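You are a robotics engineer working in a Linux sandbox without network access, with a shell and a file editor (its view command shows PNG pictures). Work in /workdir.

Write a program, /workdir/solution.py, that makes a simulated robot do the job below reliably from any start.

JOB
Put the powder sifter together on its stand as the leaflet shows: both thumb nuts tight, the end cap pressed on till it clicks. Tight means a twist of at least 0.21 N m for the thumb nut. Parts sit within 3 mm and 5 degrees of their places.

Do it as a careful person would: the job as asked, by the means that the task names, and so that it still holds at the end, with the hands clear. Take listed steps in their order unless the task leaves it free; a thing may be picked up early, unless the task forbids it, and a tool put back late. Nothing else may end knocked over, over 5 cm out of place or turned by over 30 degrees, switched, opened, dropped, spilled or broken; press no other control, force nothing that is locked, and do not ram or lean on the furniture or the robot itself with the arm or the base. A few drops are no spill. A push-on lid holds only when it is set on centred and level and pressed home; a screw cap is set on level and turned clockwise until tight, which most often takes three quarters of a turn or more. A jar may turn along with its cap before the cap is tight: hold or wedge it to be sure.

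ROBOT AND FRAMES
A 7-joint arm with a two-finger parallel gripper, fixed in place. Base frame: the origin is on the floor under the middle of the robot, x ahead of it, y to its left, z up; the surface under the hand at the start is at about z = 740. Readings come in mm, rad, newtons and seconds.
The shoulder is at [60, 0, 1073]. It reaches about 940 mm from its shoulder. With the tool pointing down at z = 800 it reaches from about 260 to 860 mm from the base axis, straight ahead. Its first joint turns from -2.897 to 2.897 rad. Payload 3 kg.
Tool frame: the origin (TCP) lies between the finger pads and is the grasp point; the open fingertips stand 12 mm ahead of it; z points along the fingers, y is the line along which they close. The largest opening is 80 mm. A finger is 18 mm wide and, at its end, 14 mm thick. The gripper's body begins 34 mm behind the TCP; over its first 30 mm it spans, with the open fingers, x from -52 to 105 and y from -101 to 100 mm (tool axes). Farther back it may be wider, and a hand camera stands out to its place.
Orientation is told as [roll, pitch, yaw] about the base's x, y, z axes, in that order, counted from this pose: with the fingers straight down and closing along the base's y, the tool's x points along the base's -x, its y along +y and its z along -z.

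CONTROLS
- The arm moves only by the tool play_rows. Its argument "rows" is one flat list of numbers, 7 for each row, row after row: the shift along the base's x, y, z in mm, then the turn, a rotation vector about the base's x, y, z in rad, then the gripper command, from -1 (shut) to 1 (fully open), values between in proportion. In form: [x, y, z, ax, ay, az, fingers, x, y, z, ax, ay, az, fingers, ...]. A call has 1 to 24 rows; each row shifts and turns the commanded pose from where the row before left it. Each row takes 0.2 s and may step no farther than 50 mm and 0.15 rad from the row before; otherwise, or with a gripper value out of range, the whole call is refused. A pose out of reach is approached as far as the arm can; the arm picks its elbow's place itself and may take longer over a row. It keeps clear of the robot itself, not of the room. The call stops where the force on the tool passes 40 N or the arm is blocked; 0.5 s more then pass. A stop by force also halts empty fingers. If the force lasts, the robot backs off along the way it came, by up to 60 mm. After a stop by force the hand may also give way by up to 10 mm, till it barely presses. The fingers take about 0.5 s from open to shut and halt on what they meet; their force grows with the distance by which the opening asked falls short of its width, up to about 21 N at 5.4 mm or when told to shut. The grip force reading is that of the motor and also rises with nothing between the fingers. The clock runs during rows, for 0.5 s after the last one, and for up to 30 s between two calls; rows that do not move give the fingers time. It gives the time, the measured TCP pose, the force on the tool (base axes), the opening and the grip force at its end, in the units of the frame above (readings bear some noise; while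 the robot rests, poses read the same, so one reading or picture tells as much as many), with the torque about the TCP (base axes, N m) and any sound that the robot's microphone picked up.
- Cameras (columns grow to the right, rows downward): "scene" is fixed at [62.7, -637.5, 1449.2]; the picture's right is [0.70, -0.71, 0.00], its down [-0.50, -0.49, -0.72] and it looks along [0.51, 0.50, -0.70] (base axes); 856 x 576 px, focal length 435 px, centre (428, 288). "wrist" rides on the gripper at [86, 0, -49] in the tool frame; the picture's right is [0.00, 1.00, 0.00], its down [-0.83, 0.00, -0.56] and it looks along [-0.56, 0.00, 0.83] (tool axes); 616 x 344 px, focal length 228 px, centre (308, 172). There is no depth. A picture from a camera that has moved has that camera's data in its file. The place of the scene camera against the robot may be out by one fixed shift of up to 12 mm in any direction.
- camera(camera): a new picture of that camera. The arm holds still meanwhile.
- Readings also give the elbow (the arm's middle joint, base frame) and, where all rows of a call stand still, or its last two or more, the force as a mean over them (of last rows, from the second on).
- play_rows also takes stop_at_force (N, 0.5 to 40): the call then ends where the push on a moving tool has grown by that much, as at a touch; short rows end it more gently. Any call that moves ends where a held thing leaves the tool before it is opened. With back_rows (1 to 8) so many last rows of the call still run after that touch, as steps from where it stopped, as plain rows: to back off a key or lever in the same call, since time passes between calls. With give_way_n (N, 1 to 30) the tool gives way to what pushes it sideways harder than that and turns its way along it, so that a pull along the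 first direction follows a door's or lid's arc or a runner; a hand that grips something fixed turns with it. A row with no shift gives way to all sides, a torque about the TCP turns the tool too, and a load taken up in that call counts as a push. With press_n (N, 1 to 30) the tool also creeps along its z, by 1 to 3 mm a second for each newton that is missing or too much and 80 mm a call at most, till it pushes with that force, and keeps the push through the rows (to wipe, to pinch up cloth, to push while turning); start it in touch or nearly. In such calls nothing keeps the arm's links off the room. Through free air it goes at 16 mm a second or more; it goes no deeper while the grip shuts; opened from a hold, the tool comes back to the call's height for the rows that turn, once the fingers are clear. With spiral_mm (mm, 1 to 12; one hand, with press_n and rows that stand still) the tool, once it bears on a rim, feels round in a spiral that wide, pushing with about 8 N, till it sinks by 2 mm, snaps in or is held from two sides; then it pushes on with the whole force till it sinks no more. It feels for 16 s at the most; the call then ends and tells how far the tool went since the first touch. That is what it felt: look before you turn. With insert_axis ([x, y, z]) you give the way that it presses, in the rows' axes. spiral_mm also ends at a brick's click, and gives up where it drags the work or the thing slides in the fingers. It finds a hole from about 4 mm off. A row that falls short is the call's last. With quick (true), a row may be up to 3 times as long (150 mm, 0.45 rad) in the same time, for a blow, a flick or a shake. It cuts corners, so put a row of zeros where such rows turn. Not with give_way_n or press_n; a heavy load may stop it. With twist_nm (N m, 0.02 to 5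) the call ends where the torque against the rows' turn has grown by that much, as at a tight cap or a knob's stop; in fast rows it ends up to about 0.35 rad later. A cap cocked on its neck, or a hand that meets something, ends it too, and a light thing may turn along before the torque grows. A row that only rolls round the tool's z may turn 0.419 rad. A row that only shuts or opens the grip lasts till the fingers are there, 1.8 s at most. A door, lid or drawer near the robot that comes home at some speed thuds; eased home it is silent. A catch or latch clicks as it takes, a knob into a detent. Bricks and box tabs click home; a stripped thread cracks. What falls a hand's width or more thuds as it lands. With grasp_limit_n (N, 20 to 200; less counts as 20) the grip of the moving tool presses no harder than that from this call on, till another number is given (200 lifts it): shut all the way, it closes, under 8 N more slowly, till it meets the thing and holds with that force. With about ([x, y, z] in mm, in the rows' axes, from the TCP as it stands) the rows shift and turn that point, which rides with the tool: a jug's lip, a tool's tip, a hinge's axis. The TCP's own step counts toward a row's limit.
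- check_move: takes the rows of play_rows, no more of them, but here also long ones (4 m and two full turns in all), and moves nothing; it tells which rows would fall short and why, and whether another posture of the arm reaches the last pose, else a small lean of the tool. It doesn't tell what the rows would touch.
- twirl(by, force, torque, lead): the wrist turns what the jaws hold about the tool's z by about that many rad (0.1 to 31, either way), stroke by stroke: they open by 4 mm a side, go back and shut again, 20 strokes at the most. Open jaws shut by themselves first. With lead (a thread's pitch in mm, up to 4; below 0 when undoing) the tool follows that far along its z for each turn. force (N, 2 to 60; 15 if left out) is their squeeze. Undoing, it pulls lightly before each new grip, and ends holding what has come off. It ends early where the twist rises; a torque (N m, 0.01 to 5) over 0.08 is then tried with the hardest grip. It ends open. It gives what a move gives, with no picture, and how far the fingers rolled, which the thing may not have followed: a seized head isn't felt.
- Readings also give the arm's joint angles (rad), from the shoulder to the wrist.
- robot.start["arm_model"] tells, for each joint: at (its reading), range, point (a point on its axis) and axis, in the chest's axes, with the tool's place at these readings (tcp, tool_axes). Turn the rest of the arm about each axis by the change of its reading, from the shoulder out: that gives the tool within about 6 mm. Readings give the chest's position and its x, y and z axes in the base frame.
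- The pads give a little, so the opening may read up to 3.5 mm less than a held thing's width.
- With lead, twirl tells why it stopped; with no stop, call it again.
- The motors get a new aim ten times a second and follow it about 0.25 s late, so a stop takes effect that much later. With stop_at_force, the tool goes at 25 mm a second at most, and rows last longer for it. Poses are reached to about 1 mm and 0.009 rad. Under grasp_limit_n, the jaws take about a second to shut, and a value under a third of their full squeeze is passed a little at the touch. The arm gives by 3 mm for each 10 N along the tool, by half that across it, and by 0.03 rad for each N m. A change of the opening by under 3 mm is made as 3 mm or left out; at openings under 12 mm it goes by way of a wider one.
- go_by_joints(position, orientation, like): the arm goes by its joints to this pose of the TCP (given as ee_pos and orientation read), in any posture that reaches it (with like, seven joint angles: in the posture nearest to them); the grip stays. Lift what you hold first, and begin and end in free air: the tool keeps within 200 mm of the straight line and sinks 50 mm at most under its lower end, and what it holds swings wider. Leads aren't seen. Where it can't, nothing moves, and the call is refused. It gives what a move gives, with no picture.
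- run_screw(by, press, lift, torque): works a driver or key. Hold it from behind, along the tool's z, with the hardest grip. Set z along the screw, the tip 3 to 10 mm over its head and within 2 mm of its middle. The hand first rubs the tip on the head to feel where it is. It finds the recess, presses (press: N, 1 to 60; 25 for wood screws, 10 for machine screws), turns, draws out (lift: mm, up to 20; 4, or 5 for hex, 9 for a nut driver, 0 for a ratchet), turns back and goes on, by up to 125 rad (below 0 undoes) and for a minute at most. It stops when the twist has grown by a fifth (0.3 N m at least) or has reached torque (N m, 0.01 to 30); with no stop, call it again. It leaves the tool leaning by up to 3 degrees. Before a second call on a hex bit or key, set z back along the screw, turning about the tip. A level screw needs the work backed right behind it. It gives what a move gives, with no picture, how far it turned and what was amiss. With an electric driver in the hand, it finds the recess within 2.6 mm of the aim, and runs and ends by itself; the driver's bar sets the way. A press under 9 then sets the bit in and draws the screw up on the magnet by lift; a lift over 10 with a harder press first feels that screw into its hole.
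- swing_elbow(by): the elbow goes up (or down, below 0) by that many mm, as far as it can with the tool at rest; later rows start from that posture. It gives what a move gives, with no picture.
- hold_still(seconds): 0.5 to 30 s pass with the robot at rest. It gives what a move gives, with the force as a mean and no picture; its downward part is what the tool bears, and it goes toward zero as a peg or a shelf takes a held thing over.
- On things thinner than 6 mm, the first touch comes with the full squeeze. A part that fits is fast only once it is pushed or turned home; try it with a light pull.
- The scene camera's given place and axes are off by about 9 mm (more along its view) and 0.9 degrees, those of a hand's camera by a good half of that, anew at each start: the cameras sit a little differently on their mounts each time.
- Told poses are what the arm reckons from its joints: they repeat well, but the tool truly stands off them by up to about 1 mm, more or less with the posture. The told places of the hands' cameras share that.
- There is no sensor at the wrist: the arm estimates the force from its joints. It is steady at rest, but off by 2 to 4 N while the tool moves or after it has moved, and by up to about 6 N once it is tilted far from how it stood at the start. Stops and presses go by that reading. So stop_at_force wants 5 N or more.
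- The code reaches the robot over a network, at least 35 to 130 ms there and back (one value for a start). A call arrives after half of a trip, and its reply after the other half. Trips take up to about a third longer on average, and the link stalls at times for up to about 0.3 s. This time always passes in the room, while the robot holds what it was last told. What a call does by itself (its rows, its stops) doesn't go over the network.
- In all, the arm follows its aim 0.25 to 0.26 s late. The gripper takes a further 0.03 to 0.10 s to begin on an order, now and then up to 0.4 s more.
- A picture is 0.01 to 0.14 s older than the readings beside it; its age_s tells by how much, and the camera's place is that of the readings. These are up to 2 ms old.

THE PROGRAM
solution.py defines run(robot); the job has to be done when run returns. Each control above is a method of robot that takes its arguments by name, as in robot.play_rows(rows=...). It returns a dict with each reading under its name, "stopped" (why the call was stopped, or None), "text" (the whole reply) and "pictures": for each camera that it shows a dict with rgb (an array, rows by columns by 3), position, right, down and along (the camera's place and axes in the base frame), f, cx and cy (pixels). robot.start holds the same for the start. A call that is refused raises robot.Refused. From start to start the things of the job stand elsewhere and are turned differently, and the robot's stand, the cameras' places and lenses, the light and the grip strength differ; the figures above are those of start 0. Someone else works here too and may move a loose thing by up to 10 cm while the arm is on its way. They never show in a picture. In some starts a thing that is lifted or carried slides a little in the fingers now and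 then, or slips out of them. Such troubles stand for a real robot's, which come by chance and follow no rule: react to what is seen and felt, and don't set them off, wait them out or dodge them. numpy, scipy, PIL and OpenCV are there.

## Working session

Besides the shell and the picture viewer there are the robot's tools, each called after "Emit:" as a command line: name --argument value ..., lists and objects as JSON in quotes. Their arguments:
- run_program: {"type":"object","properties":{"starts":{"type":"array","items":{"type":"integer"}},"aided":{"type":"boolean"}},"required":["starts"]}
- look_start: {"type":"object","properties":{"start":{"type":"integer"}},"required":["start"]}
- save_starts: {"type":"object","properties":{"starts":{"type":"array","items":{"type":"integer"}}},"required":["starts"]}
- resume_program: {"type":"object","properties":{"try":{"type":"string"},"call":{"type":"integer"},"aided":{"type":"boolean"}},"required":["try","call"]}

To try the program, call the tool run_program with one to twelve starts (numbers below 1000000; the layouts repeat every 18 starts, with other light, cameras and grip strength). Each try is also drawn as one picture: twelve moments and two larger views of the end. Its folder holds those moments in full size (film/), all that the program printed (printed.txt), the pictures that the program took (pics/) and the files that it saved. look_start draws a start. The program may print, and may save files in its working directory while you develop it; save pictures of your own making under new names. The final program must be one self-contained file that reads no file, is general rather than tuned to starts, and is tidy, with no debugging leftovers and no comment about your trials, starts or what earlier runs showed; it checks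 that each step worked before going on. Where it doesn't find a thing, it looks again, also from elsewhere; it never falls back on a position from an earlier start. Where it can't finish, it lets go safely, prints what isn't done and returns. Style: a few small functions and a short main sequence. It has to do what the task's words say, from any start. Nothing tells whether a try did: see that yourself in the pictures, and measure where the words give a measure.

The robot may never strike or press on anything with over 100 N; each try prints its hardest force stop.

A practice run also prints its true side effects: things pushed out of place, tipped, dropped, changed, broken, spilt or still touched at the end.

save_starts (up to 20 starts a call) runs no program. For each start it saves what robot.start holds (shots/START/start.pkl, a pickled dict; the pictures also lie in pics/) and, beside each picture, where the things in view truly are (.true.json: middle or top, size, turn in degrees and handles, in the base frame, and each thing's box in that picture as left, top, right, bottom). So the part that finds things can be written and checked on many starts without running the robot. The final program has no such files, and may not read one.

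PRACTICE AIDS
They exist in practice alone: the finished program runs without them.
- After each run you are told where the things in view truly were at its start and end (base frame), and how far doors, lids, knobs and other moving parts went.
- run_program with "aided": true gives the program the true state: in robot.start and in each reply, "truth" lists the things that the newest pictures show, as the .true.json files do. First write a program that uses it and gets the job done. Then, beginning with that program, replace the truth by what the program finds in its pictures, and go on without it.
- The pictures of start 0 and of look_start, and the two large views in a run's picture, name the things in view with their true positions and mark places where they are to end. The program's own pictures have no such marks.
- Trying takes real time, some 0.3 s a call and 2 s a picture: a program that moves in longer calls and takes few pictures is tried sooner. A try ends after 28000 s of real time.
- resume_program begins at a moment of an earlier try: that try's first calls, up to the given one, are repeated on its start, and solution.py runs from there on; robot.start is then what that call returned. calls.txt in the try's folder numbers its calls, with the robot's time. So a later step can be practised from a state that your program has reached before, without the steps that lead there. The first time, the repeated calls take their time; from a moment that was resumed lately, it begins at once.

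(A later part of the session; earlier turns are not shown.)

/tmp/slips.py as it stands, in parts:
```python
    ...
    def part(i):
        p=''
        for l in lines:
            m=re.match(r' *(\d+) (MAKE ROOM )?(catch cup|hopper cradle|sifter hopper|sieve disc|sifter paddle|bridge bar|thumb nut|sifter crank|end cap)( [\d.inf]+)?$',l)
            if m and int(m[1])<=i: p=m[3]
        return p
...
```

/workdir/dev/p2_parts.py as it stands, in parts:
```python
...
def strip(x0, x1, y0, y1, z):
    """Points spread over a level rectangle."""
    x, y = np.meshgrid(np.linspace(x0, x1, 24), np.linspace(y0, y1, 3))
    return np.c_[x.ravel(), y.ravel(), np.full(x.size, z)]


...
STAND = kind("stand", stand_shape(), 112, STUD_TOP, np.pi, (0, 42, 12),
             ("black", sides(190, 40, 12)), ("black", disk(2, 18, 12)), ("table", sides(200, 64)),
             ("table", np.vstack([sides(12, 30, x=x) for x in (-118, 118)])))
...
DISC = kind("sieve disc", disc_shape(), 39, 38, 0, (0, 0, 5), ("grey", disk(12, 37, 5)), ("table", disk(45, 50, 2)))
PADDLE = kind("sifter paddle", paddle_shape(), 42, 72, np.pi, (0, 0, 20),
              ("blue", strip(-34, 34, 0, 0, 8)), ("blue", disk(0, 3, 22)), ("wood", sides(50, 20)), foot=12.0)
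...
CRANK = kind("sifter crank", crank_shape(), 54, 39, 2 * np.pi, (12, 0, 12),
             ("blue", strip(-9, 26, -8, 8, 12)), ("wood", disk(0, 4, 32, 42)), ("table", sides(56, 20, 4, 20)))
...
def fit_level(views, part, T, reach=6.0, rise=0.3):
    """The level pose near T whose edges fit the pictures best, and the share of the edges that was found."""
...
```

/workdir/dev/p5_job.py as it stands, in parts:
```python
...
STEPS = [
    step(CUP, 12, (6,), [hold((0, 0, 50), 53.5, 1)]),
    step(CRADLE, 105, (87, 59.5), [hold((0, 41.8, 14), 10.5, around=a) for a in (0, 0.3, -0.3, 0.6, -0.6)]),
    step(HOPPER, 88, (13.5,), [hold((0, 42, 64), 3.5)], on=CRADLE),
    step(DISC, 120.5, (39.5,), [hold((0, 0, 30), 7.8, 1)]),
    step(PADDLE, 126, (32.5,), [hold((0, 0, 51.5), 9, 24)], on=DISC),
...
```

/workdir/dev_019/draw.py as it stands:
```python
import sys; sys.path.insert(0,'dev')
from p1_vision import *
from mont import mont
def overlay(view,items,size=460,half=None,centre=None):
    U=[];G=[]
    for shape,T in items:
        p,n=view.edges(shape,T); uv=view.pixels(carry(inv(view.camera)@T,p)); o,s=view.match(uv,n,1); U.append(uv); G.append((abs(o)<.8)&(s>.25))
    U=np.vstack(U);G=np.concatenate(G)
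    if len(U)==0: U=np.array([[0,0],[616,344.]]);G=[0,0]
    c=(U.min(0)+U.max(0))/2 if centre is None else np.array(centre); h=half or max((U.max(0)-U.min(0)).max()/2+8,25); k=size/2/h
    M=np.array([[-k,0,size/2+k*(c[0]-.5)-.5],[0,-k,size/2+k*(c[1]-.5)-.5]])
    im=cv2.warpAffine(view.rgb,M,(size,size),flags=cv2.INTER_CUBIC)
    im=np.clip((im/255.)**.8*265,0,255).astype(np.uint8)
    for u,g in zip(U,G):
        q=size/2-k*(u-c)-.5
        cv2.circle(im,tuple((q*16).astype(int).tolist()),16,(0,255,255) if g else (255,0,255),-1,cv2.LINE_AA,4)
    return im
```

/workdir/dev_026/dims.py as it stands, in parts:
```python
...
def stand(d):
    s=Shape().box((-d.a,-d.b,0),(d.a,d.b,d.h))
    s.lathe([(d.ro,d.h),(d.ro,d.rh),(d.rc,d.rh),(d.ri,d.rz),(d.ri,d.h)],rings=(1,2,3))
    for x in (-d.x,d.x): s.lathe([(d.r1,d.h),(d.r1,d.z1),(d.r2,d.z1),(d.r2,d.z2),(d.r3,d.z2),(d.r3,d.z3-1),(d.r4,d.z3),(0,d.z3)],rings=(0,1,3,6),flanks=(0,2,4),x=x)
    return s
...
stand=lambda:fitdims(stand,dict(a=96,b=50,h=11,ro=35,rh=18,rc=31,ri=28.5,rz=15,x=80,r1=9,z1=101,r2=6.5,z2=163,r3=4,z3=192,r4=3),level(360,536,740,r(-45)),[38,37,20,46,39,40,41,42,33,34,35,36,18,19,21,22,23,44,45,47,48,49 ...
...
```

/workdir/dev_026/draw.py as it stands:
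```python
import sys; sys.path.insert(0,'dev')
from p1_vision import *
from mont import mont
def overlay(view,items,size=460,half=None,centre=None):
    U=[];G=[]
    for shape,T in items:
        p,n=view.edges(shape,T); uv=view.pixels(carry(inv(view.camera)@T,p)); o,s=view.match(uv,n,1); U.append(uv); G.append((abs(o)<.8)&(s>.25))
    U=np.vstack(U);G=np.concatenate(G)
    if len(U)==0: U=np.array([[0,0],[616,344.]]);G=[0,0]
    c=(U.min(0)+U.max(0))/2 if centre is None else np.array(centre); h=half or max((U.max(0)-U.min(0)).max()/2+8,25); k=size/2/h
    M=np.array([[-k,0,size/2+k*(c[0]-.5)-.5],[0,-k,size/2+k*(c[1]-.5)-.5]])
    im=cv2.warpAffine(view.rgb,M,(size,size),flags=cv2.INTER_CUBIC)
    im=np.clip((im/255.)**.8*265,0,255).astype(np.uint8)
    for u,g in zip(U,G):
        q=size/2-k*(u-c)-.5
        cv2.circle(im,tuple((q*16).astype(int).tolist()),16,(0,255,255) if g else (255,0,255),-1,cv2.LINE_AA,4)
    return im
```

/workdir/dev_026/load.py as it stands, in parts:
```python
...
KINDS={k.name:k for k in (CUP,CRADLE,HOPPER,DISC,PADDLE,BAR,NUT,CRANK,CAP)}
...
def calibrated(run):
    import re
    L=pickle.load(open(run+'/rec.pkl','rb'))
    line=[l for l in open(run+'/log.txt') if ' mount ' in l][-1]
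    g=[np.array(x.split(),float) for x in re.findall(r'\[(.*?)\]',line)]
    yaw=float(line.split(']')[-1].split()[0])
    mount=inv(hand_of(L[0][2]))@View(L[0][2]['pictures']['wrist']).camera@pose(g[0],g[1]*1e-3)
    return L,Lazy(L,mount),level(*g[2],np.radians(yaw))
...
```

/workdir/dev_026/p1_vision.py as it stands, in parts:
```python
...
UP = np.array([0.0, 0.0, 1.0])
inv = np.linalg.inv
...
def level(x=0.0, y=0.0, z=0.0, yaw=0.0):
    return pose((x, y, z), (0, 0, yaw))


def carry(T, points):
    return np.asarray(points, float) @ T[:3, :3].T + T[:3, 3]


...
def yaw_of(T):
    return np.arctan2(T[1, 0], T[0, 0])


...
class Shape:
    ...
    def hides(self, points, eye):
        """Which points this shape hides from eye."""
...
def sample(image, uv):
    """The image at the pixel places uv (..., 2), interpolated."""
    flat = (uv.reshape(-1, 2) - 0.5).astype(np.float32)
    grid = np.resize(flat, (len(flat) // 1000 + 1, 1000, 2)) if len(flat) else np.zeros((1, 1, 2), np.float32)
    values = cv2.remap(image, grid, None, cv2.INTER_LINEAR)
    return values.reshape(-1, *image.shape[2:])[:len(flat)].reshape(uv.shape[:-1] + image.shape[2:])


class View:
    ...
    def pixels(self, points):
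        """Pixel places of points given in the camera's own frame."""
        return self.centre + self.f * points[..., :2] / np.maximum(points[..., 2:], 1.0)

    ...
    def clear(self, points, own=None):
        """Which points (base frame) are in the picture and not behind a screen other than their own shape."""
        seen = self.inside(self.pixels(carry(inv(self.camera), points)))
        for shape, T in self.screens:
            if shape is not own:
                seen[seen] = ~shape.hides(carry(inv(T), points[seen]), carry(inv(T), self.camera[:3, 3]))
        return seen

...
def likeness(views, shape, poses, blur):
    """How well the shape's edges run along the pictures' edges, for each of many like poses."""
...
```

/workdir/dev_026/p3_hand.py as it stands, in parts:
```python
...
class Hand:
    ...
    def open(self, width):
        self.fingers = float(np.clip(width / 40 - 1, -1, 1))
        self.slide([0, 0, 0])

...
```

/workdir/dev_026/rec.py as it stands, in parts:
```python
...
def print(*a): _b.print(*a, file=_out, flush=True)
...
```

View /workdir/runs/028_start140/film.png

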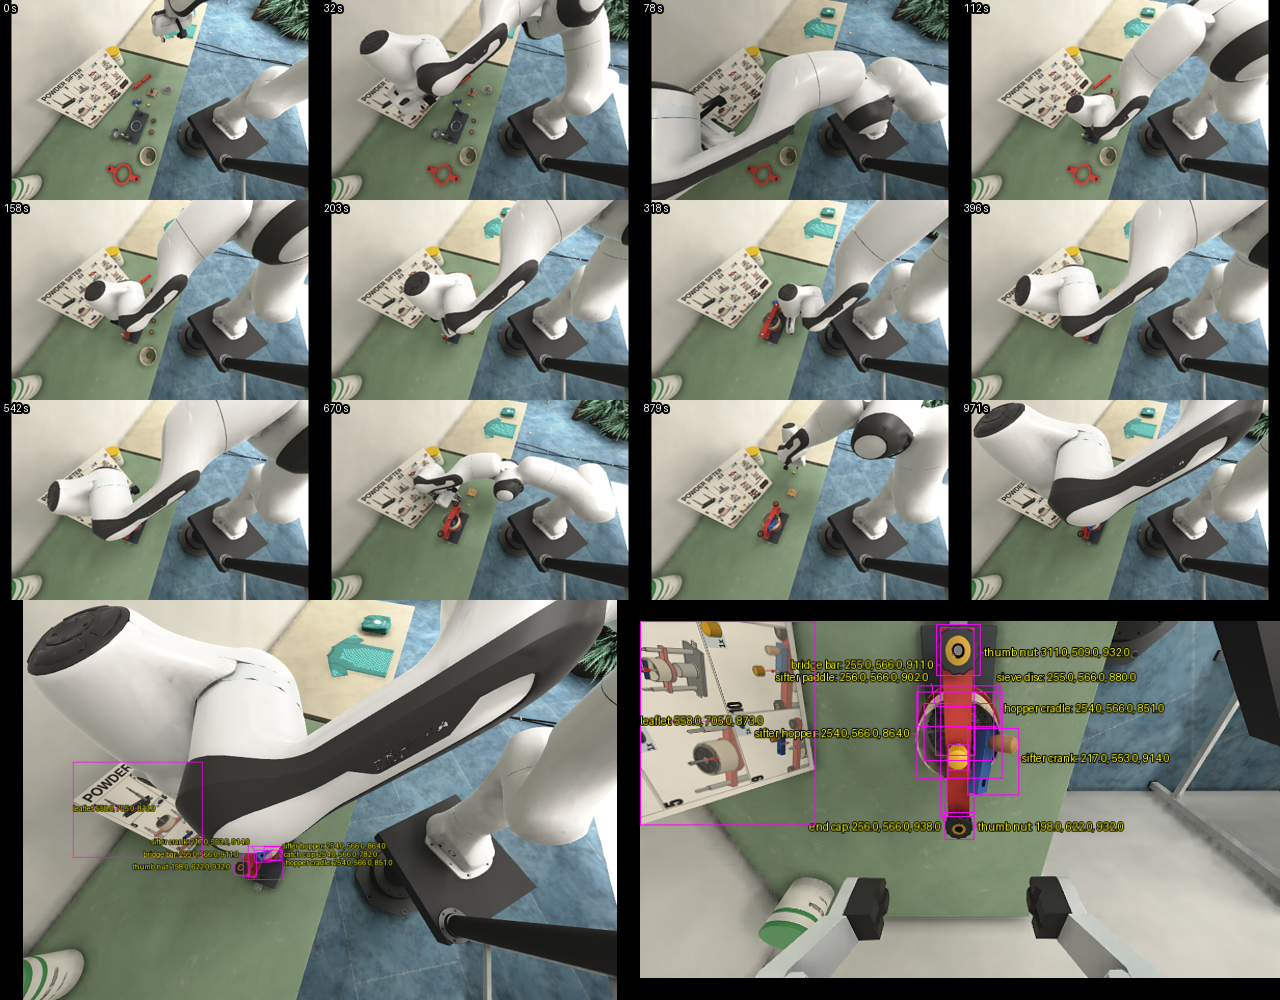

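```bash
cd /workdir; sed -n '/^305 survey/,$p' runs/028_start140/log.txt | grep -v "drift\|lifts\|base \|elbow" | cut -c1-150 | head -90
```

```text
305 survey 3 crank[425. 524.]0.85 cap[361. 436.]0.81
305   grip 65.79 [42.0 0.0 32.9] gaps [26.4 38.7 30.5 47.9 34.1 11.4] twist -0.19 lean 21.00 stretch 594.61
309   approach [0.5 0.0 -0.3] [425.8 524.4 739.9] 0.90
314   held [-0.0 -0.1 -0.0 -0.0] [-0.1 0.0 0.7 0.0] 0.96 0.96 
314     true-est (hand) [-1.2 0.8 -0.4] tilt 0 est 0.18
314   seating 3.43 [5.2 23.6 33.4 31.1 86.5 99.0] 0.65
316   held [-0.0 0.1 0.0 1.0] [0.5 2.2 0.1 0.6] 0.74 0.93 SLID
316     true-est (hand) [-0.6 0.9 -1.1] tilt 0 est 2.17
321   lowered [0.4 -0.3 24.1] [-0.3 -0.2 12.1] [-1.2 -0.3 2.5] stopped in row 13: the force on the tool changed b
322   held [0.0 -0.0 0.0 0.0] [-0.0 -0.0 0.1 0.0] 0.91 0.91 
322     true-est (hand) [-0.3 1.3 -0.1] tilt 2 est 0.34
322   BLOCKED [-0.3 -0.3 12.1] 0.34
324   held [-0.0 -0.1 0.0 0.0] [0.0 0.0 0.1 0.0] 0.91 0.91 
324     true-est (hand) [0.3 1.3 -0.2] tilt 2 est 0.17
326   lowered [-1.1 -0.3 15.8] [-0.6 -0.1 10.0] [-0.3 0.2 0.5] stopped in row 8: the force on the tool changed by
327   held [0.0 0.1 -0.0 -0.8] [0.0 -6.9 0.4 0.0] 0.57 0.89 SUNK
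327     true-est (hand) [-0.5 1.1 0.2] tilt 9 est 7.39
327   BLOCKED [-3.1 0.9 14.1] 7.39
329   held [-0.0 0.1 0.0 0.0] [0.0 0.0 0.0 -0.0] 0.81 0.81 
329     true-est (hand) [-0.6 0.9 0.1] tilt 8 est 6.76
334   lowered [-1.9 1.7 24.5] [-2.9 2.5 18.4] [-1.9 0.4 0.5] stopped in row 8: the force on the tool changed by
335   held [0.5 0.1 0.2 0.0] [0.1 -0.1 -0.5 0.0] 0.84 0.84 
335     true-est (hand) [-1.0 0.7 1.2] tilt 4 est 0.55
335   BLOCKED [-3.4 3.2 18.4] 0.55
337   held [0.6 0.1 0.2 0.0] [0.1 -0.1 -0.5 0.0] 0.90 0.90 
337     true-est (hand) [-1.4 1.2 0.5] tilt 4 est 0.28
341   lowered [-3.4 3.3 22.8] [-3.6 3.3 18.0] [-1.7 0.6 -0.1] stopped in row 8: the force on the tool changed by
342   held [0.1 0.1 0.0 3.1] [-0.0 -0.1 0.2 0.0] 0.68 0.88 SUNK
342     true-est (hand) [1.4 0.3 -1.9] tilt 4 est 0.17
342   BLOCKED [-3.3 2.3 21.2] 0.17
344   held [0.0 -0.0 0.0 -0.0] [-0.0 -0.0 0.1 0.0] 0.83 0.83 
344     true-est (hand) [0.7 0.0 -1.1] tilt 4 est 0.18
349   lowered [-2.1 3.2 25.4] [-2.8 3.1 21.1] [-0.1 -1.1 -1.4] stopped in row 7: the force on the tool changed by
350   held [0.1 -0.1 0.0 0.0] [-0.0 -0.0 0.0 0.0] 0.85 0.85 
350     true-est (hand) [1.0 1.2 -1.7] tilt 5 est 0.20
350   BLOCKED [-2.8 3.3 21.1] 0.20
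352   held [0.1 -0.1 0.0 0.0] [-0.0 -0.0 -0.0 0.0] 0.85 0.85 
352     true-est (hand) [1.0 0.4 -1.9] tilt 5 est 0.20
354   lowered [-2.3 1.6 25.6] [-2.7 2.2 20.0] [-1.2 1.0 0.3] stopped in row 7: the force on the tool changed by
355   held [-0.1 -0.1 -0.0 -5.4] [0.0 -9.0 -0.1 -0.0] 0.66 0.78 SUNK
355     true-est (hand) [-0.8 1.6 0.8] tilt 7 est 9.28
355   BLOCKED [-5.3 3.7 21.0] 9.28
357   held [-0.1 -0.1 -0.0 -0.0] [0.0 0.0 0.0 -0.0] 0.74 0.74 
357     true-est (hand) [-0.4 1.1 0.6] tilt 7 est 8.86
362   lowered [-1.1 3.2 26.9] [-1.2 4.3 19.5] [-0.7 0.8 -0.4] stopped in row 8: the force on the tool changed by
363   held [0.8 0.2 0.0 2.8] [0.3 3.2 -0.0 0.6] 0.62 0.87 SLID
363     true-est (hand) [-0.1 1.1 0.1] tilt 2 est 3.15
363   BLOCKED [-0.7 3.7 20.0] 3.15
365   held [0.0 -0.0 0.0 0.0] [0.0 0.0 -0.1 -0.0] 0.85 0.85 
365     true-est (hand) [0.4 1.3 -0.1] tilt 2 est 3.15
370   lowered [-4.1 0.5 26.5] [-4.2 0.9 20.2] [-1.0 0.1 1.0] stopped in row 8: the force on the tool changed by
371   held [0.4 -0.0 0.2 0.0] [0.0 -0.0 -0.4 0.0] 0.86 0.86 
371     true-est (hand) [-0.6 1.1 -0.2] tilt 3 est 0.23
371   BLOCKED [-4.5 1.4 20.1] 0.23
373   held [0.4 -0.0 0.2 0.0] [0.0 -0.0 -0.3 0.0] 0.83 0.83 
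373     true-est (hand) [-0.5 1.0 -0.6] tilt 3 est 0.29
377   lowered [-1.1 0.9 24.5] [-0.4 0.3 9.7] [-1.4 -2.5 -0.2] stopped in row 15: the force on the tool changed b
378   held [-1.8 -0.6 -0.0 -5.1] [0.1 -13.5 0.1 -0.9] 0.43 0.88 SLID
378     true-est (hand) [0.3 0.8 2.0] tilt 9 est 13.60
378   BLOCKED [-2.7 1.8 15.4] 13.60
380   held [-0.1 -0.0 -0.0 -0.0] [0.0 -0.0 0.1 -0.0] 0.90 0.90 
380     true-est (hand) [-0.4 1.1 1.4] tilt 9 est 13.74
385   lowered [-4.4 3.5 26.7] [-5.0 3.7 22.8] [-1.3 -0.9 1.6] stopped in row 6: the force on the tool changed by
386   held [-1.4 -0.7 -0.0 1.5] [0.4 -1.0 0.1 -0.6] 0.53 0.92 SLID
386     true-est (hand) [3.9 1.4 -0.6] tilt 6 est 1.36
386   BLOCKED [-4.3 4.1 25.9] 1.36
387 TROUBLE the sifter crank does not go into its place
388   seating 35.24 [23.6 30.5 36.4 18.6 10.9 57.8] -0.22
390   held [0.2 -0.2 0.1 -0.0] [-0.0 -0.0 0.4 0.0] 0.81 0.81 
390     true-est (hand) [3.5 0.7 -1.3] tilt 7 est 0.45
395   lowered [-0.4 0.5 20.5] [-0.6 0.4 7.0] [-2.3 -0.6 -0.5] stopped in row 10: the force on the tool changed b
396   held [0.4 0.0 0.2 0.0] [0.0 -0.1 -0.3 0.0] 0.75 0.75 
396     true-est (hand) [3.6 1.0 -0.7] tilt 6 est 0.31
396   BLOCKED [-0.9 0.9 6.7] 0.31
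398   held [0.5 -0.2 0.2 0.0] [0.0 -0.1 0.0 0.0] 0.73 0.73 
398     true-est (hand) [3.6 1.1 -0.7] tilt 6 est 0.25
404   lowered [0.3 0.6 11.2] [0.2 0.4 6.3] [-1.8 -0.2 0.5] stopped in row 4: the force on the tool changed by
405   held [0.8 0.5 0.0 -3.2] [-0.0 -7.6 0.1 0.3] 0.62 0.89 SLID
405     true-est (hand) [2.0 -0.1 -0.1] tilt 6 est 7.38
405   BLOCKED [-3.0 1.3 7.5] 7.38
407   held [0.0 -0.0 -0.0 -0.0] [-0.0 -0.0 0.2 0.0] 0.89 0.89 
407     true-est (hand) [1.8 -0.1 0.0] tilt 6 est 7.37
413   lowered [1.2 0.5 19.1] [2.3 0.8 7.7] [-2.5 -1.1 -0.5] stopped in row 9: the force on the tool changed by
414   held [0.3 -0.1 0.1 -0.0] [0.0 -0.0 -0.2 0.0] 0.82 0.82 
414     true-est (hand) [1.3 0.6 0.5] tilt 11 est 0.76
414   BLOCKED [2.2 1.3 7.5] 0.76
416   held [0.2 -0.1 0.1 -0.0] [-0.0 -0.0 0.1 0.0] 0.84 0.84 
416     true-est (hand) [1.3 0.0 -0.0] tilt 11 est 0.47
422   lowered [3.5 1.5 13.1] [3.7 1.5 12.9] [-1.3 -2.0 -2.3] no stop
423   held [0.2 -0.1 0.1 -0.0] [0.0 -0.0 -0.1 0.0] 0.84 0.84 
```

```bash
cd /workdir; sed -n '/^423   held/,$p' runs/028_start140/log.txt | grep -v "drift\|lifts\|base \|elbow\|held\|true-est\|lowered" | cut -c1-150 | head -60; grep -h -A400 " sifter paddle$" runs/02[0-7]*/log.txt | grep -m0 x; for f in runs/02[0-7]*/log.txt; do sed -n '/ sifter paddle$/,/ bridge bar$/p' $f | grep "rests" | cut -c12-; done | awk '{print $NF}' | sort -n | tr '\n' ' '
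```

```text
423   BLOCKED [3.7 1.7 12.8] 0.43
432   BLOCKED [4.9 2.2 10.1] 0.04
441   BLOCKED [3.7 0.9 7.1] 0.46
450   BLOCKED [7.0 1.8 6.9] 0.34
459   BLOCKED [3.7 -0.3 11.6] 0.18
468   BLOCKED [4.7 0.5 8.2] 0.11
477   BLOCKED [1.2 2.8 5.7] 8.61
488 survey 3 crank[428. 523.]0.83 cap[360. 436.]0.80
488   strays sifter crank [421. 502.]0.74 [652. 517.]0.04 [605. 560.]0.01 [507. 734.]0.00
496   inspected sifter crank [427.4 522.4 740.3] 0.40 0.90
496   INSPECT truth sifter crank [420 502 759] 0 est 0.40 off [0.9 0.3 0.7]
496   grip 65.50 [42.0 0.0 32.9] gaps [26.5 38.8 32.0 48.0 35.5 12.4] twist -0.21 lean 21.00 stretch 593.78
500   approach [0.5 -0.2 -0.4] [427.9 522.2 739.9] 0.90
507   seating 2.26 [5.5 24.0 33.8 31.5 86.9 99.0] 0.65
513   BLOCKED [-0.3 0.5 12.2] 0.44
518   BLOCKED [-0.6 0.8 12.4] 0.20
523   BLOCKED [-0.1 1.5 11.9] 0.45
528   BLOCKED [-1.5 1.7 11.6] 0.30
535   BLOCKED [10.7 -5.6 -27.4] 21.33
539   BLOCKED [2.8 -3.7 -7.7] 0.19
546   BLOCKED [3.4 -1.2 -22.5] 0.27
552   BLOCKED [2.0 -3.8 -6.1] 0.21
558   BLOCKED [3.4 -4.0 -5.6] 0.26
569   rests [-3.1 -2.7 0.1] -2.01 0.23
572   rests [1.2 0.6 1.4] 0.23 0.53
572 end cap
572   grip 13.38 [0.0 0.0 14.0] gaps [10.2 24.2 39.8 17.3 19.4 29.0] twist 0.87 lean 0.00 stretch 454.81
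576   approach [-0.6 0.7 -0.2] [359.6 436.1 740.0] 0.97
588 TROUBLE TIPPED on purpose
597 survey 3 cap[615. 282.]0.56
597   strays end cap [616. 282.]0.92
604   inspected end cap [617.4 279.8 749.0] 90.51 0.87
604   INSPECT truth end cap [610 283 749] 90 est 90.51 off [0.6 -0.0 -0.1]
604 RIGHTING end cap
604   turn 565.27 gaps [9.4 14.9 32.5 17.1 98.5 99.0] [14.3 21.5 28.8 9.5 59.0 99.0] leans 18.32 45.84 left 26.36 twist -0.92 width 17
610   over 0.91 [0.0 0.2 34.1] [-0.0 -0.2 0.1] [0.827 0.63 -0.316 2.08 -0.319 0.302 1.337]
614   taken 16.90
618   release 16.90 [0.3 0.2 0.6] None
630   inspected end cap [612.9 285.9 740.1] 0.93 0.95
630   INSPECT truth end cap [612 286 748] 0 est 0.93 off [0.9 -0.2 -0.4]
630   grip 13.00 [0.0 0.0 14.0] gaps [10.1 24.1 50.1 50.1 80.3 99.0] twist 0.57 lean 0.00 stretch 546.05
634   approach [0.0 -0.1 -0.0] [613.0 285.8 740.1] 0.99
640   seating 14.73 [3.3 18.6 28.2 26.4 92.4 99.0] 1.12
652   touch snap stopped in row 8: the force on the tool changed by as much as was asked; the commanded pose now lies on the row's line, as far along 
653   press 14 [0.3 0.4 26.1] [-0.9 -2.5 14.6] snap
657   rests [1.7 1.0 0.1] 0.00 0.94
The sifter is put together.
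0.57 0.64 0.65 0.66 0.69 0.72 0.74 0.75 0.75 0.76 0.77 0.77 0.78 0.78 0.78 0.79 0.80 0.80 0.81 0.82 0.82 0.82 0.83 0.84 0.84 0.85 0.86 0.86 0.87 0.89 0.90 
```

```bash
cd /workdir; cat > /tmp/t5.py <<'E'
exec(open('/workdir/dev/load.py').read())
from collections import defaultdict
res=defaultdict(list)
def shows(view,part,T):
    colour,points=part.patches[0]
    spots=carry(T,points); eye=inv(T)@view.camera
    seen=view.clear(spots,part.shape)&~part.shape.hides(points+0.5*UP,eye[:3,3])
    return sample(view.colour(colour),view.pixels(carry(inv(view.camera),spots[seen]))).mean() if seen.any() else -1, seen.mean()
for run in sorted(glob.glob('runs/02[1-8]*')):
    try: L,D,stand=calibrated(run)
    except Exception as e: continue
    k=-1; built=[(STAND.shape,stand)]
    for l in open(run+'/log.txt'):
        w=l[4:].strip()
        if w in KINDS: 
            if k>=0: built.append((STEPS[k].part.shape,stand@STEPS[k].seat))
            k+=1
        if ' rests ' in l:
            c=int(l[:3]); v=D[max(i for i in range(c+1) if L[i][0]=='camera')]; v.screens+=built; job=STEPS[k]
            T,sh=fit_level([v],job.part,stand@job.seat,reach=3,rise=.7)
            if job.part is CRANK or job.part is PADDLE: pass
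            s,n=shows(v,job.part,T)
            extra=''
            if job.part is PADDLE:
                alt=[fit_level([v],job.part,stand@job.seat@level(yaw=a),reach=3,rise=.7)[1] for a in np.arange(1,12)*np.pi/12]
                extra=f'/{max(alt):.2f}@{np.argmax(alt)+1}'
            res[job.part.name].append(f"{run[5:8]}:{sh:.2f}{extra}|{s:.2f}({n:.1f})")
for k,v in res.items():
    v=sorted(v,key=lambda s:s.split('|')[1]); print(k,len(v),*v[:7],'...',v[len(v)//2]); 
    v=sorted(v,key=lambda s:s.split(':')[1]); print('     ',*v[:7])
E
time python3 /tmp/t5.py
```

```text
catch cup 32 025:0.73|0.89(1.0) 023:0.74|0.90(1.0) 022:0.81|0.91(1.0) 023:0.86|0.95(1.0) 022:0.83|0.96(1.0) 022:0.81|0.97(1.0) 023:0.77|0.97(1.0) ... 022:0.86|1.00(1.0)
      025:0.68|1.00(1.0) 025:0.73|0.89(1.0) 023:0.74|0.90(1.0) 027:0.76|1.00(1.0) 023:0.77|0.97(1.0) 025:0.78|1.00(1.0) 026:0.78|1.00(1.0)
hopper cradle 31 023:0.70|1.00(0.8) 026:0.77|1.00(0.8) 026:0.82|1.00(0.8) 027:0.82|1.00(0.8) 022:0.92|1.00(0.9) 022:0.89|1.00(0.9) 022:0.83|1.00(0.9) ... 025:0.75|1.00(0.9)
      023:0.70|1.00(0.8) 025:0.75|1.00(0.9) 025:0.75|1.00(0.9) 025:0.76|1.00(0.9) 026:0.77|1.00(0.8) 026:0.77|1.00(0.9) 026:0.81|1.00(0.9)
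sifter hopper 29 023:0.81|0.93(0.8) 026:0.88|0.94(0.8) 022:0.90|0.96(0.8) 025:0.86|0.97(0.8) 025:0.90|0.97(0.8) 027:0.92|0.97(0.8) 022:0.88|0.98(0.8) ... 022:0.88|0.99(0.9)
      023:0.81|0.93(0.8) 026:0.82|0.99(0.8) 025:0.84|1.00(0.8) 025:0.86|0.97(0.8) 026:0.86|1.00(0.8) 026:0.86|1.00(0.8) 027:0.86|1.00(0.8)
sieve disc 28 026:0.89|0.22(0.8) 025:0.80|0.26(0.7) 023:0.85|0.28(0.7) 023:0.83|0.29(0.8) 027:0.88|0.32(0.7) 028:0.88|0.32(0.7) 027:0.86|0.32(0.8) ... 022:0.91|0.46(0.7)
      025:0.74|0.38(0.8) 026:0.78|0.89(0.8) 025:0.79|0.86(0.7) 025:0.80|0.26(0.7) 027:0.80|0.45(0.7) 023:0.80|0.83(0.7) 026:0.81|0.51(0.7)
sifter paddle 26 022:0.84/0.67@6|-1.00(0.0) 022:0.77/0.62@5|-1.00(0.0) 022:0.89/0.74@6|-1.00(0.0) 022:0.76/0.73@5|-1.00(0.0) 022:0.81/0.77@6|-1.00(0.0) 022:0.77/0.67@6|-1.00(0.0) 023:0.76/0.59@4|-1.00(0.0) ... 025:0.63/0.49@6|-1.00(0.0)
      028:0.56/0.77@2|-1.00(0.0) 025:0.58/0.48@11|-1.00(0.0) 025:0.63/0.49@6|-1.00(0.0) 023:0.67/0.51@6|-1.00(0.0) 026:0.67/0.53@9|-1.00(0.0) 027:0.71/0.65@8|-1.00(0.0) 026:0.75/0.61@7|-1.00(0.0)
bridge bar 25 027:0.96|0.98(0.7) 025:0.98|0.98(0.8) 026:0.90|0.98(0.8) 026:0.92|0.98(0.8) 022:0.92|0.98(0.9) 023:0.94|0.98(0.9) 025:0.88|0.98(0.9) ... 026:0.94|0.99(0.9)
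      023:0.84|1.00(0.9) 025:0.86|0.98(0.9) 025:0.88|0.98(0.9) 022:0.89|1.00(0.8) 026:0.89|1.00(0.8) 026:0.90|0.98(0.8) 023:0.90|1.00(0.8)
thumb nut 22 023:0.62|0.70(1.0) 023:0.59|0.81(1.0) 022:0.64|0.84(1.0) 023:0.59|0.86(1.0) 022:0.56|0.87(1.0) 022:0.59|0.91(1.0) 022:0.57|0.91(1.0) ... 023:0.61|0.96(1.0)
      022:0.52|0.98(1.0) 022:0.52|1.00(1.0) 023:0.53|1.00(1.0) 022:0.55|0.99(1.0) 022:0.55|0.99(1.0) 022:0.56|0.87(1.0) 023:0.56|0.92(1.0)
sifter crank 25 028:0.53|0.00(0.8) 028:0.50|0.00(0.8) 023:0.65|0.85(0.2) 027:0.78|0.87(0.3) 022:0.79|0.89(0.4) 022:0.87|0.92(0.3) 027:0.83|0.92(0.4) ... 023:0.90|0.95(0.6)
      028:0.50|0.00(0.8) 028:0.53|0.00(0.8) 023:0.65|0.85(0.2) 027:0.74|0.93(0.4) 026:0.74|0.97(0.7) 027:0.78|0.87(0.3) 022:0.79|0.89(0.4)
end cap 19 026:0.89|0.67(0.1) 026:0.96|0.73(0.1) 025:0.95|0.84(0.1) 023:0.94|0.86(0.1) 022:0.98|0.87(0.1) 027:0.92|0.89(0.1) 022:0.96|0.90(0.1) ... 022:0.98|0.99(0.1)
      026:0.89|0.67(0.1) 027:0.92|0.89(0.1) 022:0.93|1.00(0.1) 023:0.93|1.00(0.1) 023:0.94|0.86(0.1) 026:0.94|0.99(0.1) 028:0.94|1.00(0.1)
real	0m48.104s
user	0m44.105s
sys	0m2.981s
```

```bash
cd /workdir; cat > /tmp/t6.py <<'E'
exec(open('/workdir/dev/load.py').read())
from collections import defaultdict
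res=defaultdict(list); ims=[]
def shows(view,part,T):
    colour,points=part.patches[0]
    spots=carry(T,points); seen=view.clear(spots,part.shape)
    val=sample(view.colour(colour),view.pixels(carry(inv(view.camera),spots[seen])))
    if part is DISC: res['tint'].append(np.median(sample(view.tint,view.pixels(carry(inv(view.camera),spots[seen]))),0))
    return val.mean() if seen.any() else -1, seen.mean()
for run in sorted(glob.glob('runs/02[1-8]*')):
    try: L,D,stand=calibrated(run)
    except Exception as e: continue
    k=-1; built=[(STAND.shape,stand)]
    for l in open(run+'/log.txt'):
        w=l[4:].strip()
        if w in KINDS: 
            if k>=0: built.append((STEPS[k].part.shape,stand@STEPS[k].seat))
            k+=1
        if ' rests ' in l:
            c=int(l[:3]); v=D[max(i for i in range(c+1) if L[i][0]=='camera')]; v.screens+=built; job=STEPS[k]
            T,sh=fit_level([v],job.part,stand@job.seat,reach=3,rise=.7)
            s,n=shows(v,job.part,T)
            extra=''
            if job.part is PADDLE:
                alt=[shows(v,job.part,T@level(yaw=a))[0] for a in np.arange(1,12)*np.pi/12]
                print(run[5:],f'{sh:.2f} {s:.2f} {n:.1f}',np.round(alt,1))
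                if len(ims)<5 or '028' in run: ims.append(overlay(v,[(PADDLE.shape,T)],size=230))
            res[job.part.name].append(f"{run[5:8]}:{sh:.2f}{extra}|{s:.2f}({n:.1f})")
t=np.array(res.pop('tint')); print(t.min(0),np.median(t,0),t.max(0))
for k,v in res.items():
    v=sorted(v,key=lambda s:s.split('|')[1]); print(k,len(v),*v[:5],'...',v[len(v)//2]); 
cv2.imwrite('/tmp/a.png',np.hstack(ims)[...,::-1])
E
time python3 /tmp/t6.py
```

```text
022_start100 0.84 0.07 0.8 [0.3 0.1 0.  0.  0.1 0.1 0.4 0.  0.3 0.2 0.1]
022_start95 0.77 0.05 0.9 [0.1 0.  0.  0.  0.  0.  0.2 0.  0.  0.2 0. ]
022_start96 0.89 0.01 0.9 [0.1 0.  0.  0.1 0.2 0.2 0.  0.3 0.1 0.  0. ]
022_start97 0.76 0.02 0.8 [0.  0.  0.  0.  0.  0.  0.  0.3 0.  0.4 0. ]
022_start98 0.81 0.07 0.9 [0.2 0.  0.  0.  0.  0.2 0.  0.4 0.  0.  0.1]
022_start99 0.77 0.05 0.9 [0.2 0.  0.  0.  0.2 0.4 0.  0.3 0.1 0.  0.1]
023_start103 0.76 0.01 0.8 [0.  0.  0.  0.  0.  0.  0.2 0.2 0.  0.3 0. ]
023_start112 0.67 0.05 0.9 [0.2 0.  0.  0.1 0.  0.2 0.4 0.  0.3 0.1 0. ]
023_start113 0.77 0.02 0.9 [0.2 0.  0.  0.  0.1 0.1 0.4 0.  0.3 0.1 0.1]
023_start118 0.89 0.05 0.9 [0.2 0.1 0.1 0.  0.1 0.1 0.4 0.  0.1 0.2 0.1]
023_start123 0.84 0.11 0.9 [0.2 0.  0.  0.  0.1 0.3 0.  0.4 0.  0.  0.1]
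025_start124 0.82 0.04 0.9 [0.1 0.  0.  0.  0.1 0.4 0.  0.  0.1 0.  0.1]
025_start125 0.58 0.00 0.9 [0.  0.  0.  0.  0.  0.  0.  0.1 0.  0.1 0. ]
025_start129 0.63 0.09 0.8 [0.1 0.  0.  0.  0.  0.  0.4 0.  0.  0.1 0. ]
025_start134 0.78 0.13 0.9 [0.1 0.  0.  0.  0.1 0.3 0.  0.2 0.1 0.  0.1]
026_start136 0.84 0.03 0.9 [0.2 0.1 0.1 0.  0.1 0.1 0.4 0.  0.4 0.2 0.1]
026_start137 0.67 0.00 0.8 [0.  0.  0.  0.  0.  0.  0.  0.3 0.  0.1 0. ]
026_start138 0.75 0.06 0.9 [0.1 0.1 0.  0.  0.  0.1 0.3 0.  0.4 0.  0. ]
026_start140 0.77 0.36 0.7 [0.2 0.  0.  0.1 0.1 0.1 0.  0.2 0.4 0.  0.3]
026_start141 0.87 0.16 0.9 [0.1 0.  0.  0.  0.1 0.3 0.  0.1 0.1 0.  0.1]
026_start142 0.87 0.05 0.9 [0.2 0.  0.1 0.1 0.2 0.4 0.  0.4 0.2 0.  0.1]
026_start148 0.75 0.09 0.9 [0.2 0.  0.  0.  0.  0.  0.5 0.  0.4 0.  0. ]
027_start135 0.86 0.09 0.9 [0.2 0.1 0.  0.1 0.1 0.4 0.  0.1 0.2 0.  0.1]
027_start141 0.83 0.16 0.9 [0.2 0.  0.  0.  0.2 0.3 0.  0.2 0.  0.  0.1]
027_start148 0.71 0.07 0.9 [0.2 0.  0.  0.  0.  0.  0.2 0.  0.4 0.  0. ]
028_start140 0.56 0.01 0.9 [0.1 0.  0.2 0.1 0.1 0.2 0.2 0.  0.3 0.1 0.1]
[ 0.13434252  0.02019694 -0.91732144] [ 0.16759358  0.07560424 -0.7039282 ] [ 0.18938164  0.13510205 -0.4770937 ]
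catch cup 32 025:0.73|0.89(1.0) 023:0.74|0.90(1.0) 022:0.81|0.91(1.0) 023:0.86|0.95(1.0) 022:0.83|0.96(1.0) ... 022:0.86|1.00(1.0)
hopper cradle 31 023:0.70|1.00(0.8) 026:0.77|1.00(0.8) 026:0.82|1.00(0.8) 027:0.82|1.00(0.8) 022:0.92|1.00(0.9) ... 025:0.75|1.00(0.9)
sifter hopper 29 023:0.81|0.93(0.8) 026:0.88|0.94(0.8) 022:0.90|0.96(0.8) 025:0.86|0.97(0.8) 025:0.90|0.97(0.8) ... 022:0.88|0.99(0.9)
sieve disc 28 026:0.89|0.25(0.8) 025:0.80|0.27(0.7) 023:0.85|0.29(0.8) 023:0.83|0.32(0.9) 027:0.88|0.34(0.8) ... 022:0.91|0.48(0.8)
sifter paddle 26 026:0.67|0.00(0.8) 025:0.58|0.00(0.9) 023:0.76|0.01(0.8) 022:0.89|0.01(0.9) 028:0.56|0.01(0.9) ... 026:0.87|0.05(0.9)
bridge bar 25 027:0.96|0.98(0.7) 025:0.98|0.98(0.8) 026:0.90|0.98(0.8) 026:0.92|0.98(0.8) 022:0.92|0.98(0.9) ... 026:0.94|0.99(0.9)
thumb nut 22 023:0.62|0.70(1.0) 023:0.59|0.81(1.0) 022:0.64|0.84(1.0) 023:0.59|0.86(1.0) 022:0.56|0.87(1.0) ... 023:0.61|0.96(1.0)
sifter crank 25 028:0.53|0.00(0.9) 028:0.50|0.00(0.9) 023:0.65|0.24(0.9) 027:0.78|0.31(0.9) 022:0.87|0.37(0.9) ... 023:0.90|0.73(0.8)
end cap 19 026:0.89|0.47(1.0) 027:0.92|0.84(1.0) 023:0.94|0.93(1.0) 022:0.98|0.96(1.0) 023:0.97|0.96(1.0) ... 026:0.95|0.99(1.0)
real	0m36.601s
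user	0m32.823s
sys	0m2.500s
```

View /tmp/a.png

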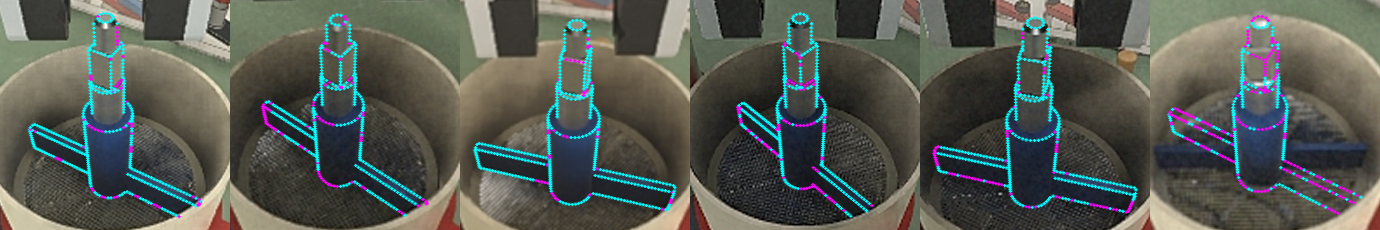

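```bash
cd /workdir; cat > /tmp/t6.py <<'E'
exec(open('/workdir/dev/load.py').read())
from collections import defaultdict
res=defaultdict(list); ims=[]
def shows(view,part,T):
    return max(sample(view.colour(colour),view.pixels(carry(inv(view.camera)@T,points))).mean() for colour,points in part.patches if colour!='table')
for run in sorted(glob.glob('runs/02[0-8]*')):
    try: L,D,stand=calibrated(run)
    except Exception as e: continue
    k=-1; built=[(STAND.shape,stand)]
    for l in open(run+'/log.txt'):
        w=l[4:].strip()
        if w in KINDS: 
            if k>=0: built.append((STEPS[k].part.shape,stand@STEPS[k].seat))
            k+=1
        if ' rests ' in l:
            c=int(l[:3]); v=D[max(i for i in range(c+1) if L[i][0]=='camera')]; v.screens+=built; job=STEPS[k]
            T,sh=fit_level([v],job.part,stand@job.seat,reach=3,rise=.7)
            s=shows(v,job.part,T)
            if job.part is PADDLE:
                alt=[likeness([v],PADDLE.shape,(T@level(yaw=a))[None],1.0)[0] for a in np.arange(0,36)*np.pi/36]
                print(run[5:],f'{sh:.2f} {s:.2f} {alt[0]:.2f} best other {max(alt[2:-1]):.2f} at {5*(2+np.argmax(alt[2:-1]))}')
            res[job.part.name].append(f"{run[5:8]}:{sh:.2f}|{s:.2f}")
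for k,v in res.items():
    v=sorted(v,key=lambda s:s.split('|')[1]); print(k,len(v),*v[:5],'...',v[len(v)//2]); 
E
time python3 /tmp/t6.py
```

```text
020_start87 0.81 1.00 0.41 best other 0.31 at 115
020_start89 0.74 0.91 0.36 best other 0.27 at 10
020_start90 0.83 0.98 0.40 best other 0.28 at 120
022_start100 0.84 1.00 0.38 best other 0.27 at 10
022_start95 0.77 0.59 0.31 best other 0.22 at 15
022_start96 0.89 1.00 0.42 best other 0.29 at 95
022_start97 0.76 0.64 0.32 best other 0.26 at 170
022_start98 0.81 0.47 0.37 best other 0.29 at 95
022_start99 0.77 0.90 0.37 best other 0.27 at 105
023_start103 0.76 0.94 0.22 best other 0.21 at 165
023_start112 0.67 0.98 0.31 best other 0.27 at 10
023_start113 0.77 1.00 0.33 best other 0.25 at 10
023_start118 0.89 1.00 0.35 best other 0.25 at 170
023_start123 0.84 0.98 0.41 best other 0.27 at 95
025_start124 0.82 0.90 0.41 best other 0.31 at 95
025_start125 0.58 0.04 0.23 best other 0.22 at 170
025_start129 0.63 0.95 0.27 best other 0.22 at 170
025_start134 0.78 0.94 0.37 best other 0.29 at 95
026_start136 0.84 1.00 0.39 best other 0.26 at 120
026_start137 0.67 0.60 0.28 best other 0.26 at 150
026_start138 0.75 1.00 0.37 best other 0.26 at 10
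026_start140 0.77 1.00 0.29 best other 0.30 at 160
026_start141 0.87 0.98 0.43 best other 0.29 at 95
026_start142 0.87 1.00 0.42 best other 0.31 at 95
026_start148 0.75 0.45 0.34 best other 0.28 at 10
027_start135 0.86 1.00 0.41 best other 0.30 at 95
027_start141 0.83 0.98 0.46 best other 0.35 at 95
027_start148 0.71 0.27 0.33 best other 0.27 at 10
028_start140 0.56 1.00 0.20 best other 0.27 at 35
catch cup 35 025:0.73|0.89 023:0.74|0.90 022:0.81|0.91 023:0.86|0.95 022:0.83|0.96 ... 020:0.76|1.00
hopper cradle 34 020:0.84|0.88 020:0.85|0.88 022:0.89|0.88 023:0.87|0.88 025:0.86|0.88 ... 025:0.87|0.90
sifter hopper 32 026:0.88|0.78 023:0.81|0.80 025:0.86|0.81 022:0.90|0.83 027:0.92|0.83 ... 022:0.90|0.87
sieve disc 31 020:0.85|0.18 025:0.80|0.20 023:0.85|0.22 026:0.89|0.22 022:0.89|0.28 ... 027:0.80|0.36
sifter paddle 29 025:0.58|0.04 027:0.71|0.27 026:0.75|0.45 022:0.81|0.47 022:0.77|0.59 ... 023:0.67|0.98
bridge bar 28 020:0.89|0.88 020:0.94|0.88 023:0.94|0.90 025:0.88|0.90 026:0.97|0.90 ... 026:0.94|0.93
sifter crank 27 028:0.53|0.00 028:0.50|0.00 022:0.87|0.87 025:0.82|0.88 025:0.87|0.91 ... 022:0.79|1.00
end cap 21 026:0.89|0.47 027:0.92|0.84 023:0.94|0.93 022:0.98|0.96 023:0.97|0.96 ... 027:0.99|0.99
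thumb nut 22 023:0.62|0.74 022:0.64|0.91 022:0.59|0.91 023:0.59|0.91 022:0.56|0.92 ... 022:0.52|0.98
real	0m46.281s
user	0m42.893s
sys	0m2.300s
```

```bash
cd /workdir; cat > /tmp/t7.py <<'E'
exec(open('/workdir/dev/load.py').read())
L,D,stand=calibrated('runs/028_start140')
ims=[]
for c in (123,130,133,137):
    v=D[c]; ims.append(cv2.resize(v.rgb[::-1,::-1][:230,190:420],None,fx=1.5,fy=1.5,interpolation=cv2.INTER_CUBIC)); print(c,v.width,np.degrees(yaw_of(v.hand)),[(t['centre'],t.get('turn'),t.get('yaw')) for t in v.truth if t['name']==PADDLE.name])
print([t for t in v.truth if t['name']==PADDLE.name])
for c in range(123,134): print(c,L[c][0],L[c][2].get('gripper_width'),L[c][2].get('ee_pos'))
cv2.imwrite('/tmp/a.png',np.hstack(ims)[...,::-1])
E
python3 /tmp/t7.py
```

```text
123 28.6 88.92304980430377 [([442.0, 371.0, 788.0], None, -46.0)]
130 8.1 88.92304980430377 [([442.0, 372.0, 803.0], None, -35.0)]
133 6.0 90.69921896920931 [([255.0, 566.0, 932.0], None, 1.0)]
137 6.0 78.89628838951434 [([254.0, 565.0, 902.0], None, -11.0)]
[{'name': 'sifter paddle', 'centre': [254.0, 565.0, 902.0], 'size': [74.0, 16.0, 72.0], 'yaw': -11.0, 'tilt': 0, 'foot_top_z': [866.0, 938.0]}]
123 camera None None
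124 play_rows 28.6 [442.6, 370.9, 846.0]
125 play_rows 28.6 [443.2, 371.9, 845.8]
126 play_rows 28.6 [443.3, 371.7, 845.8]
127 play_rows 28.6 [442.7, 371.7, 803.5]
128 play_rows 9.4 [442.7, 371.7, 803.6]
129 play_rows 8.1 [442.4, 371.3, 838.3]
130 camera None None
131 play_rows 6.0 [254.9, 566.4, 967.2]
132 swing_elbow 6.0 [255.4, 566.4, 967.2]
133 camera None None
```

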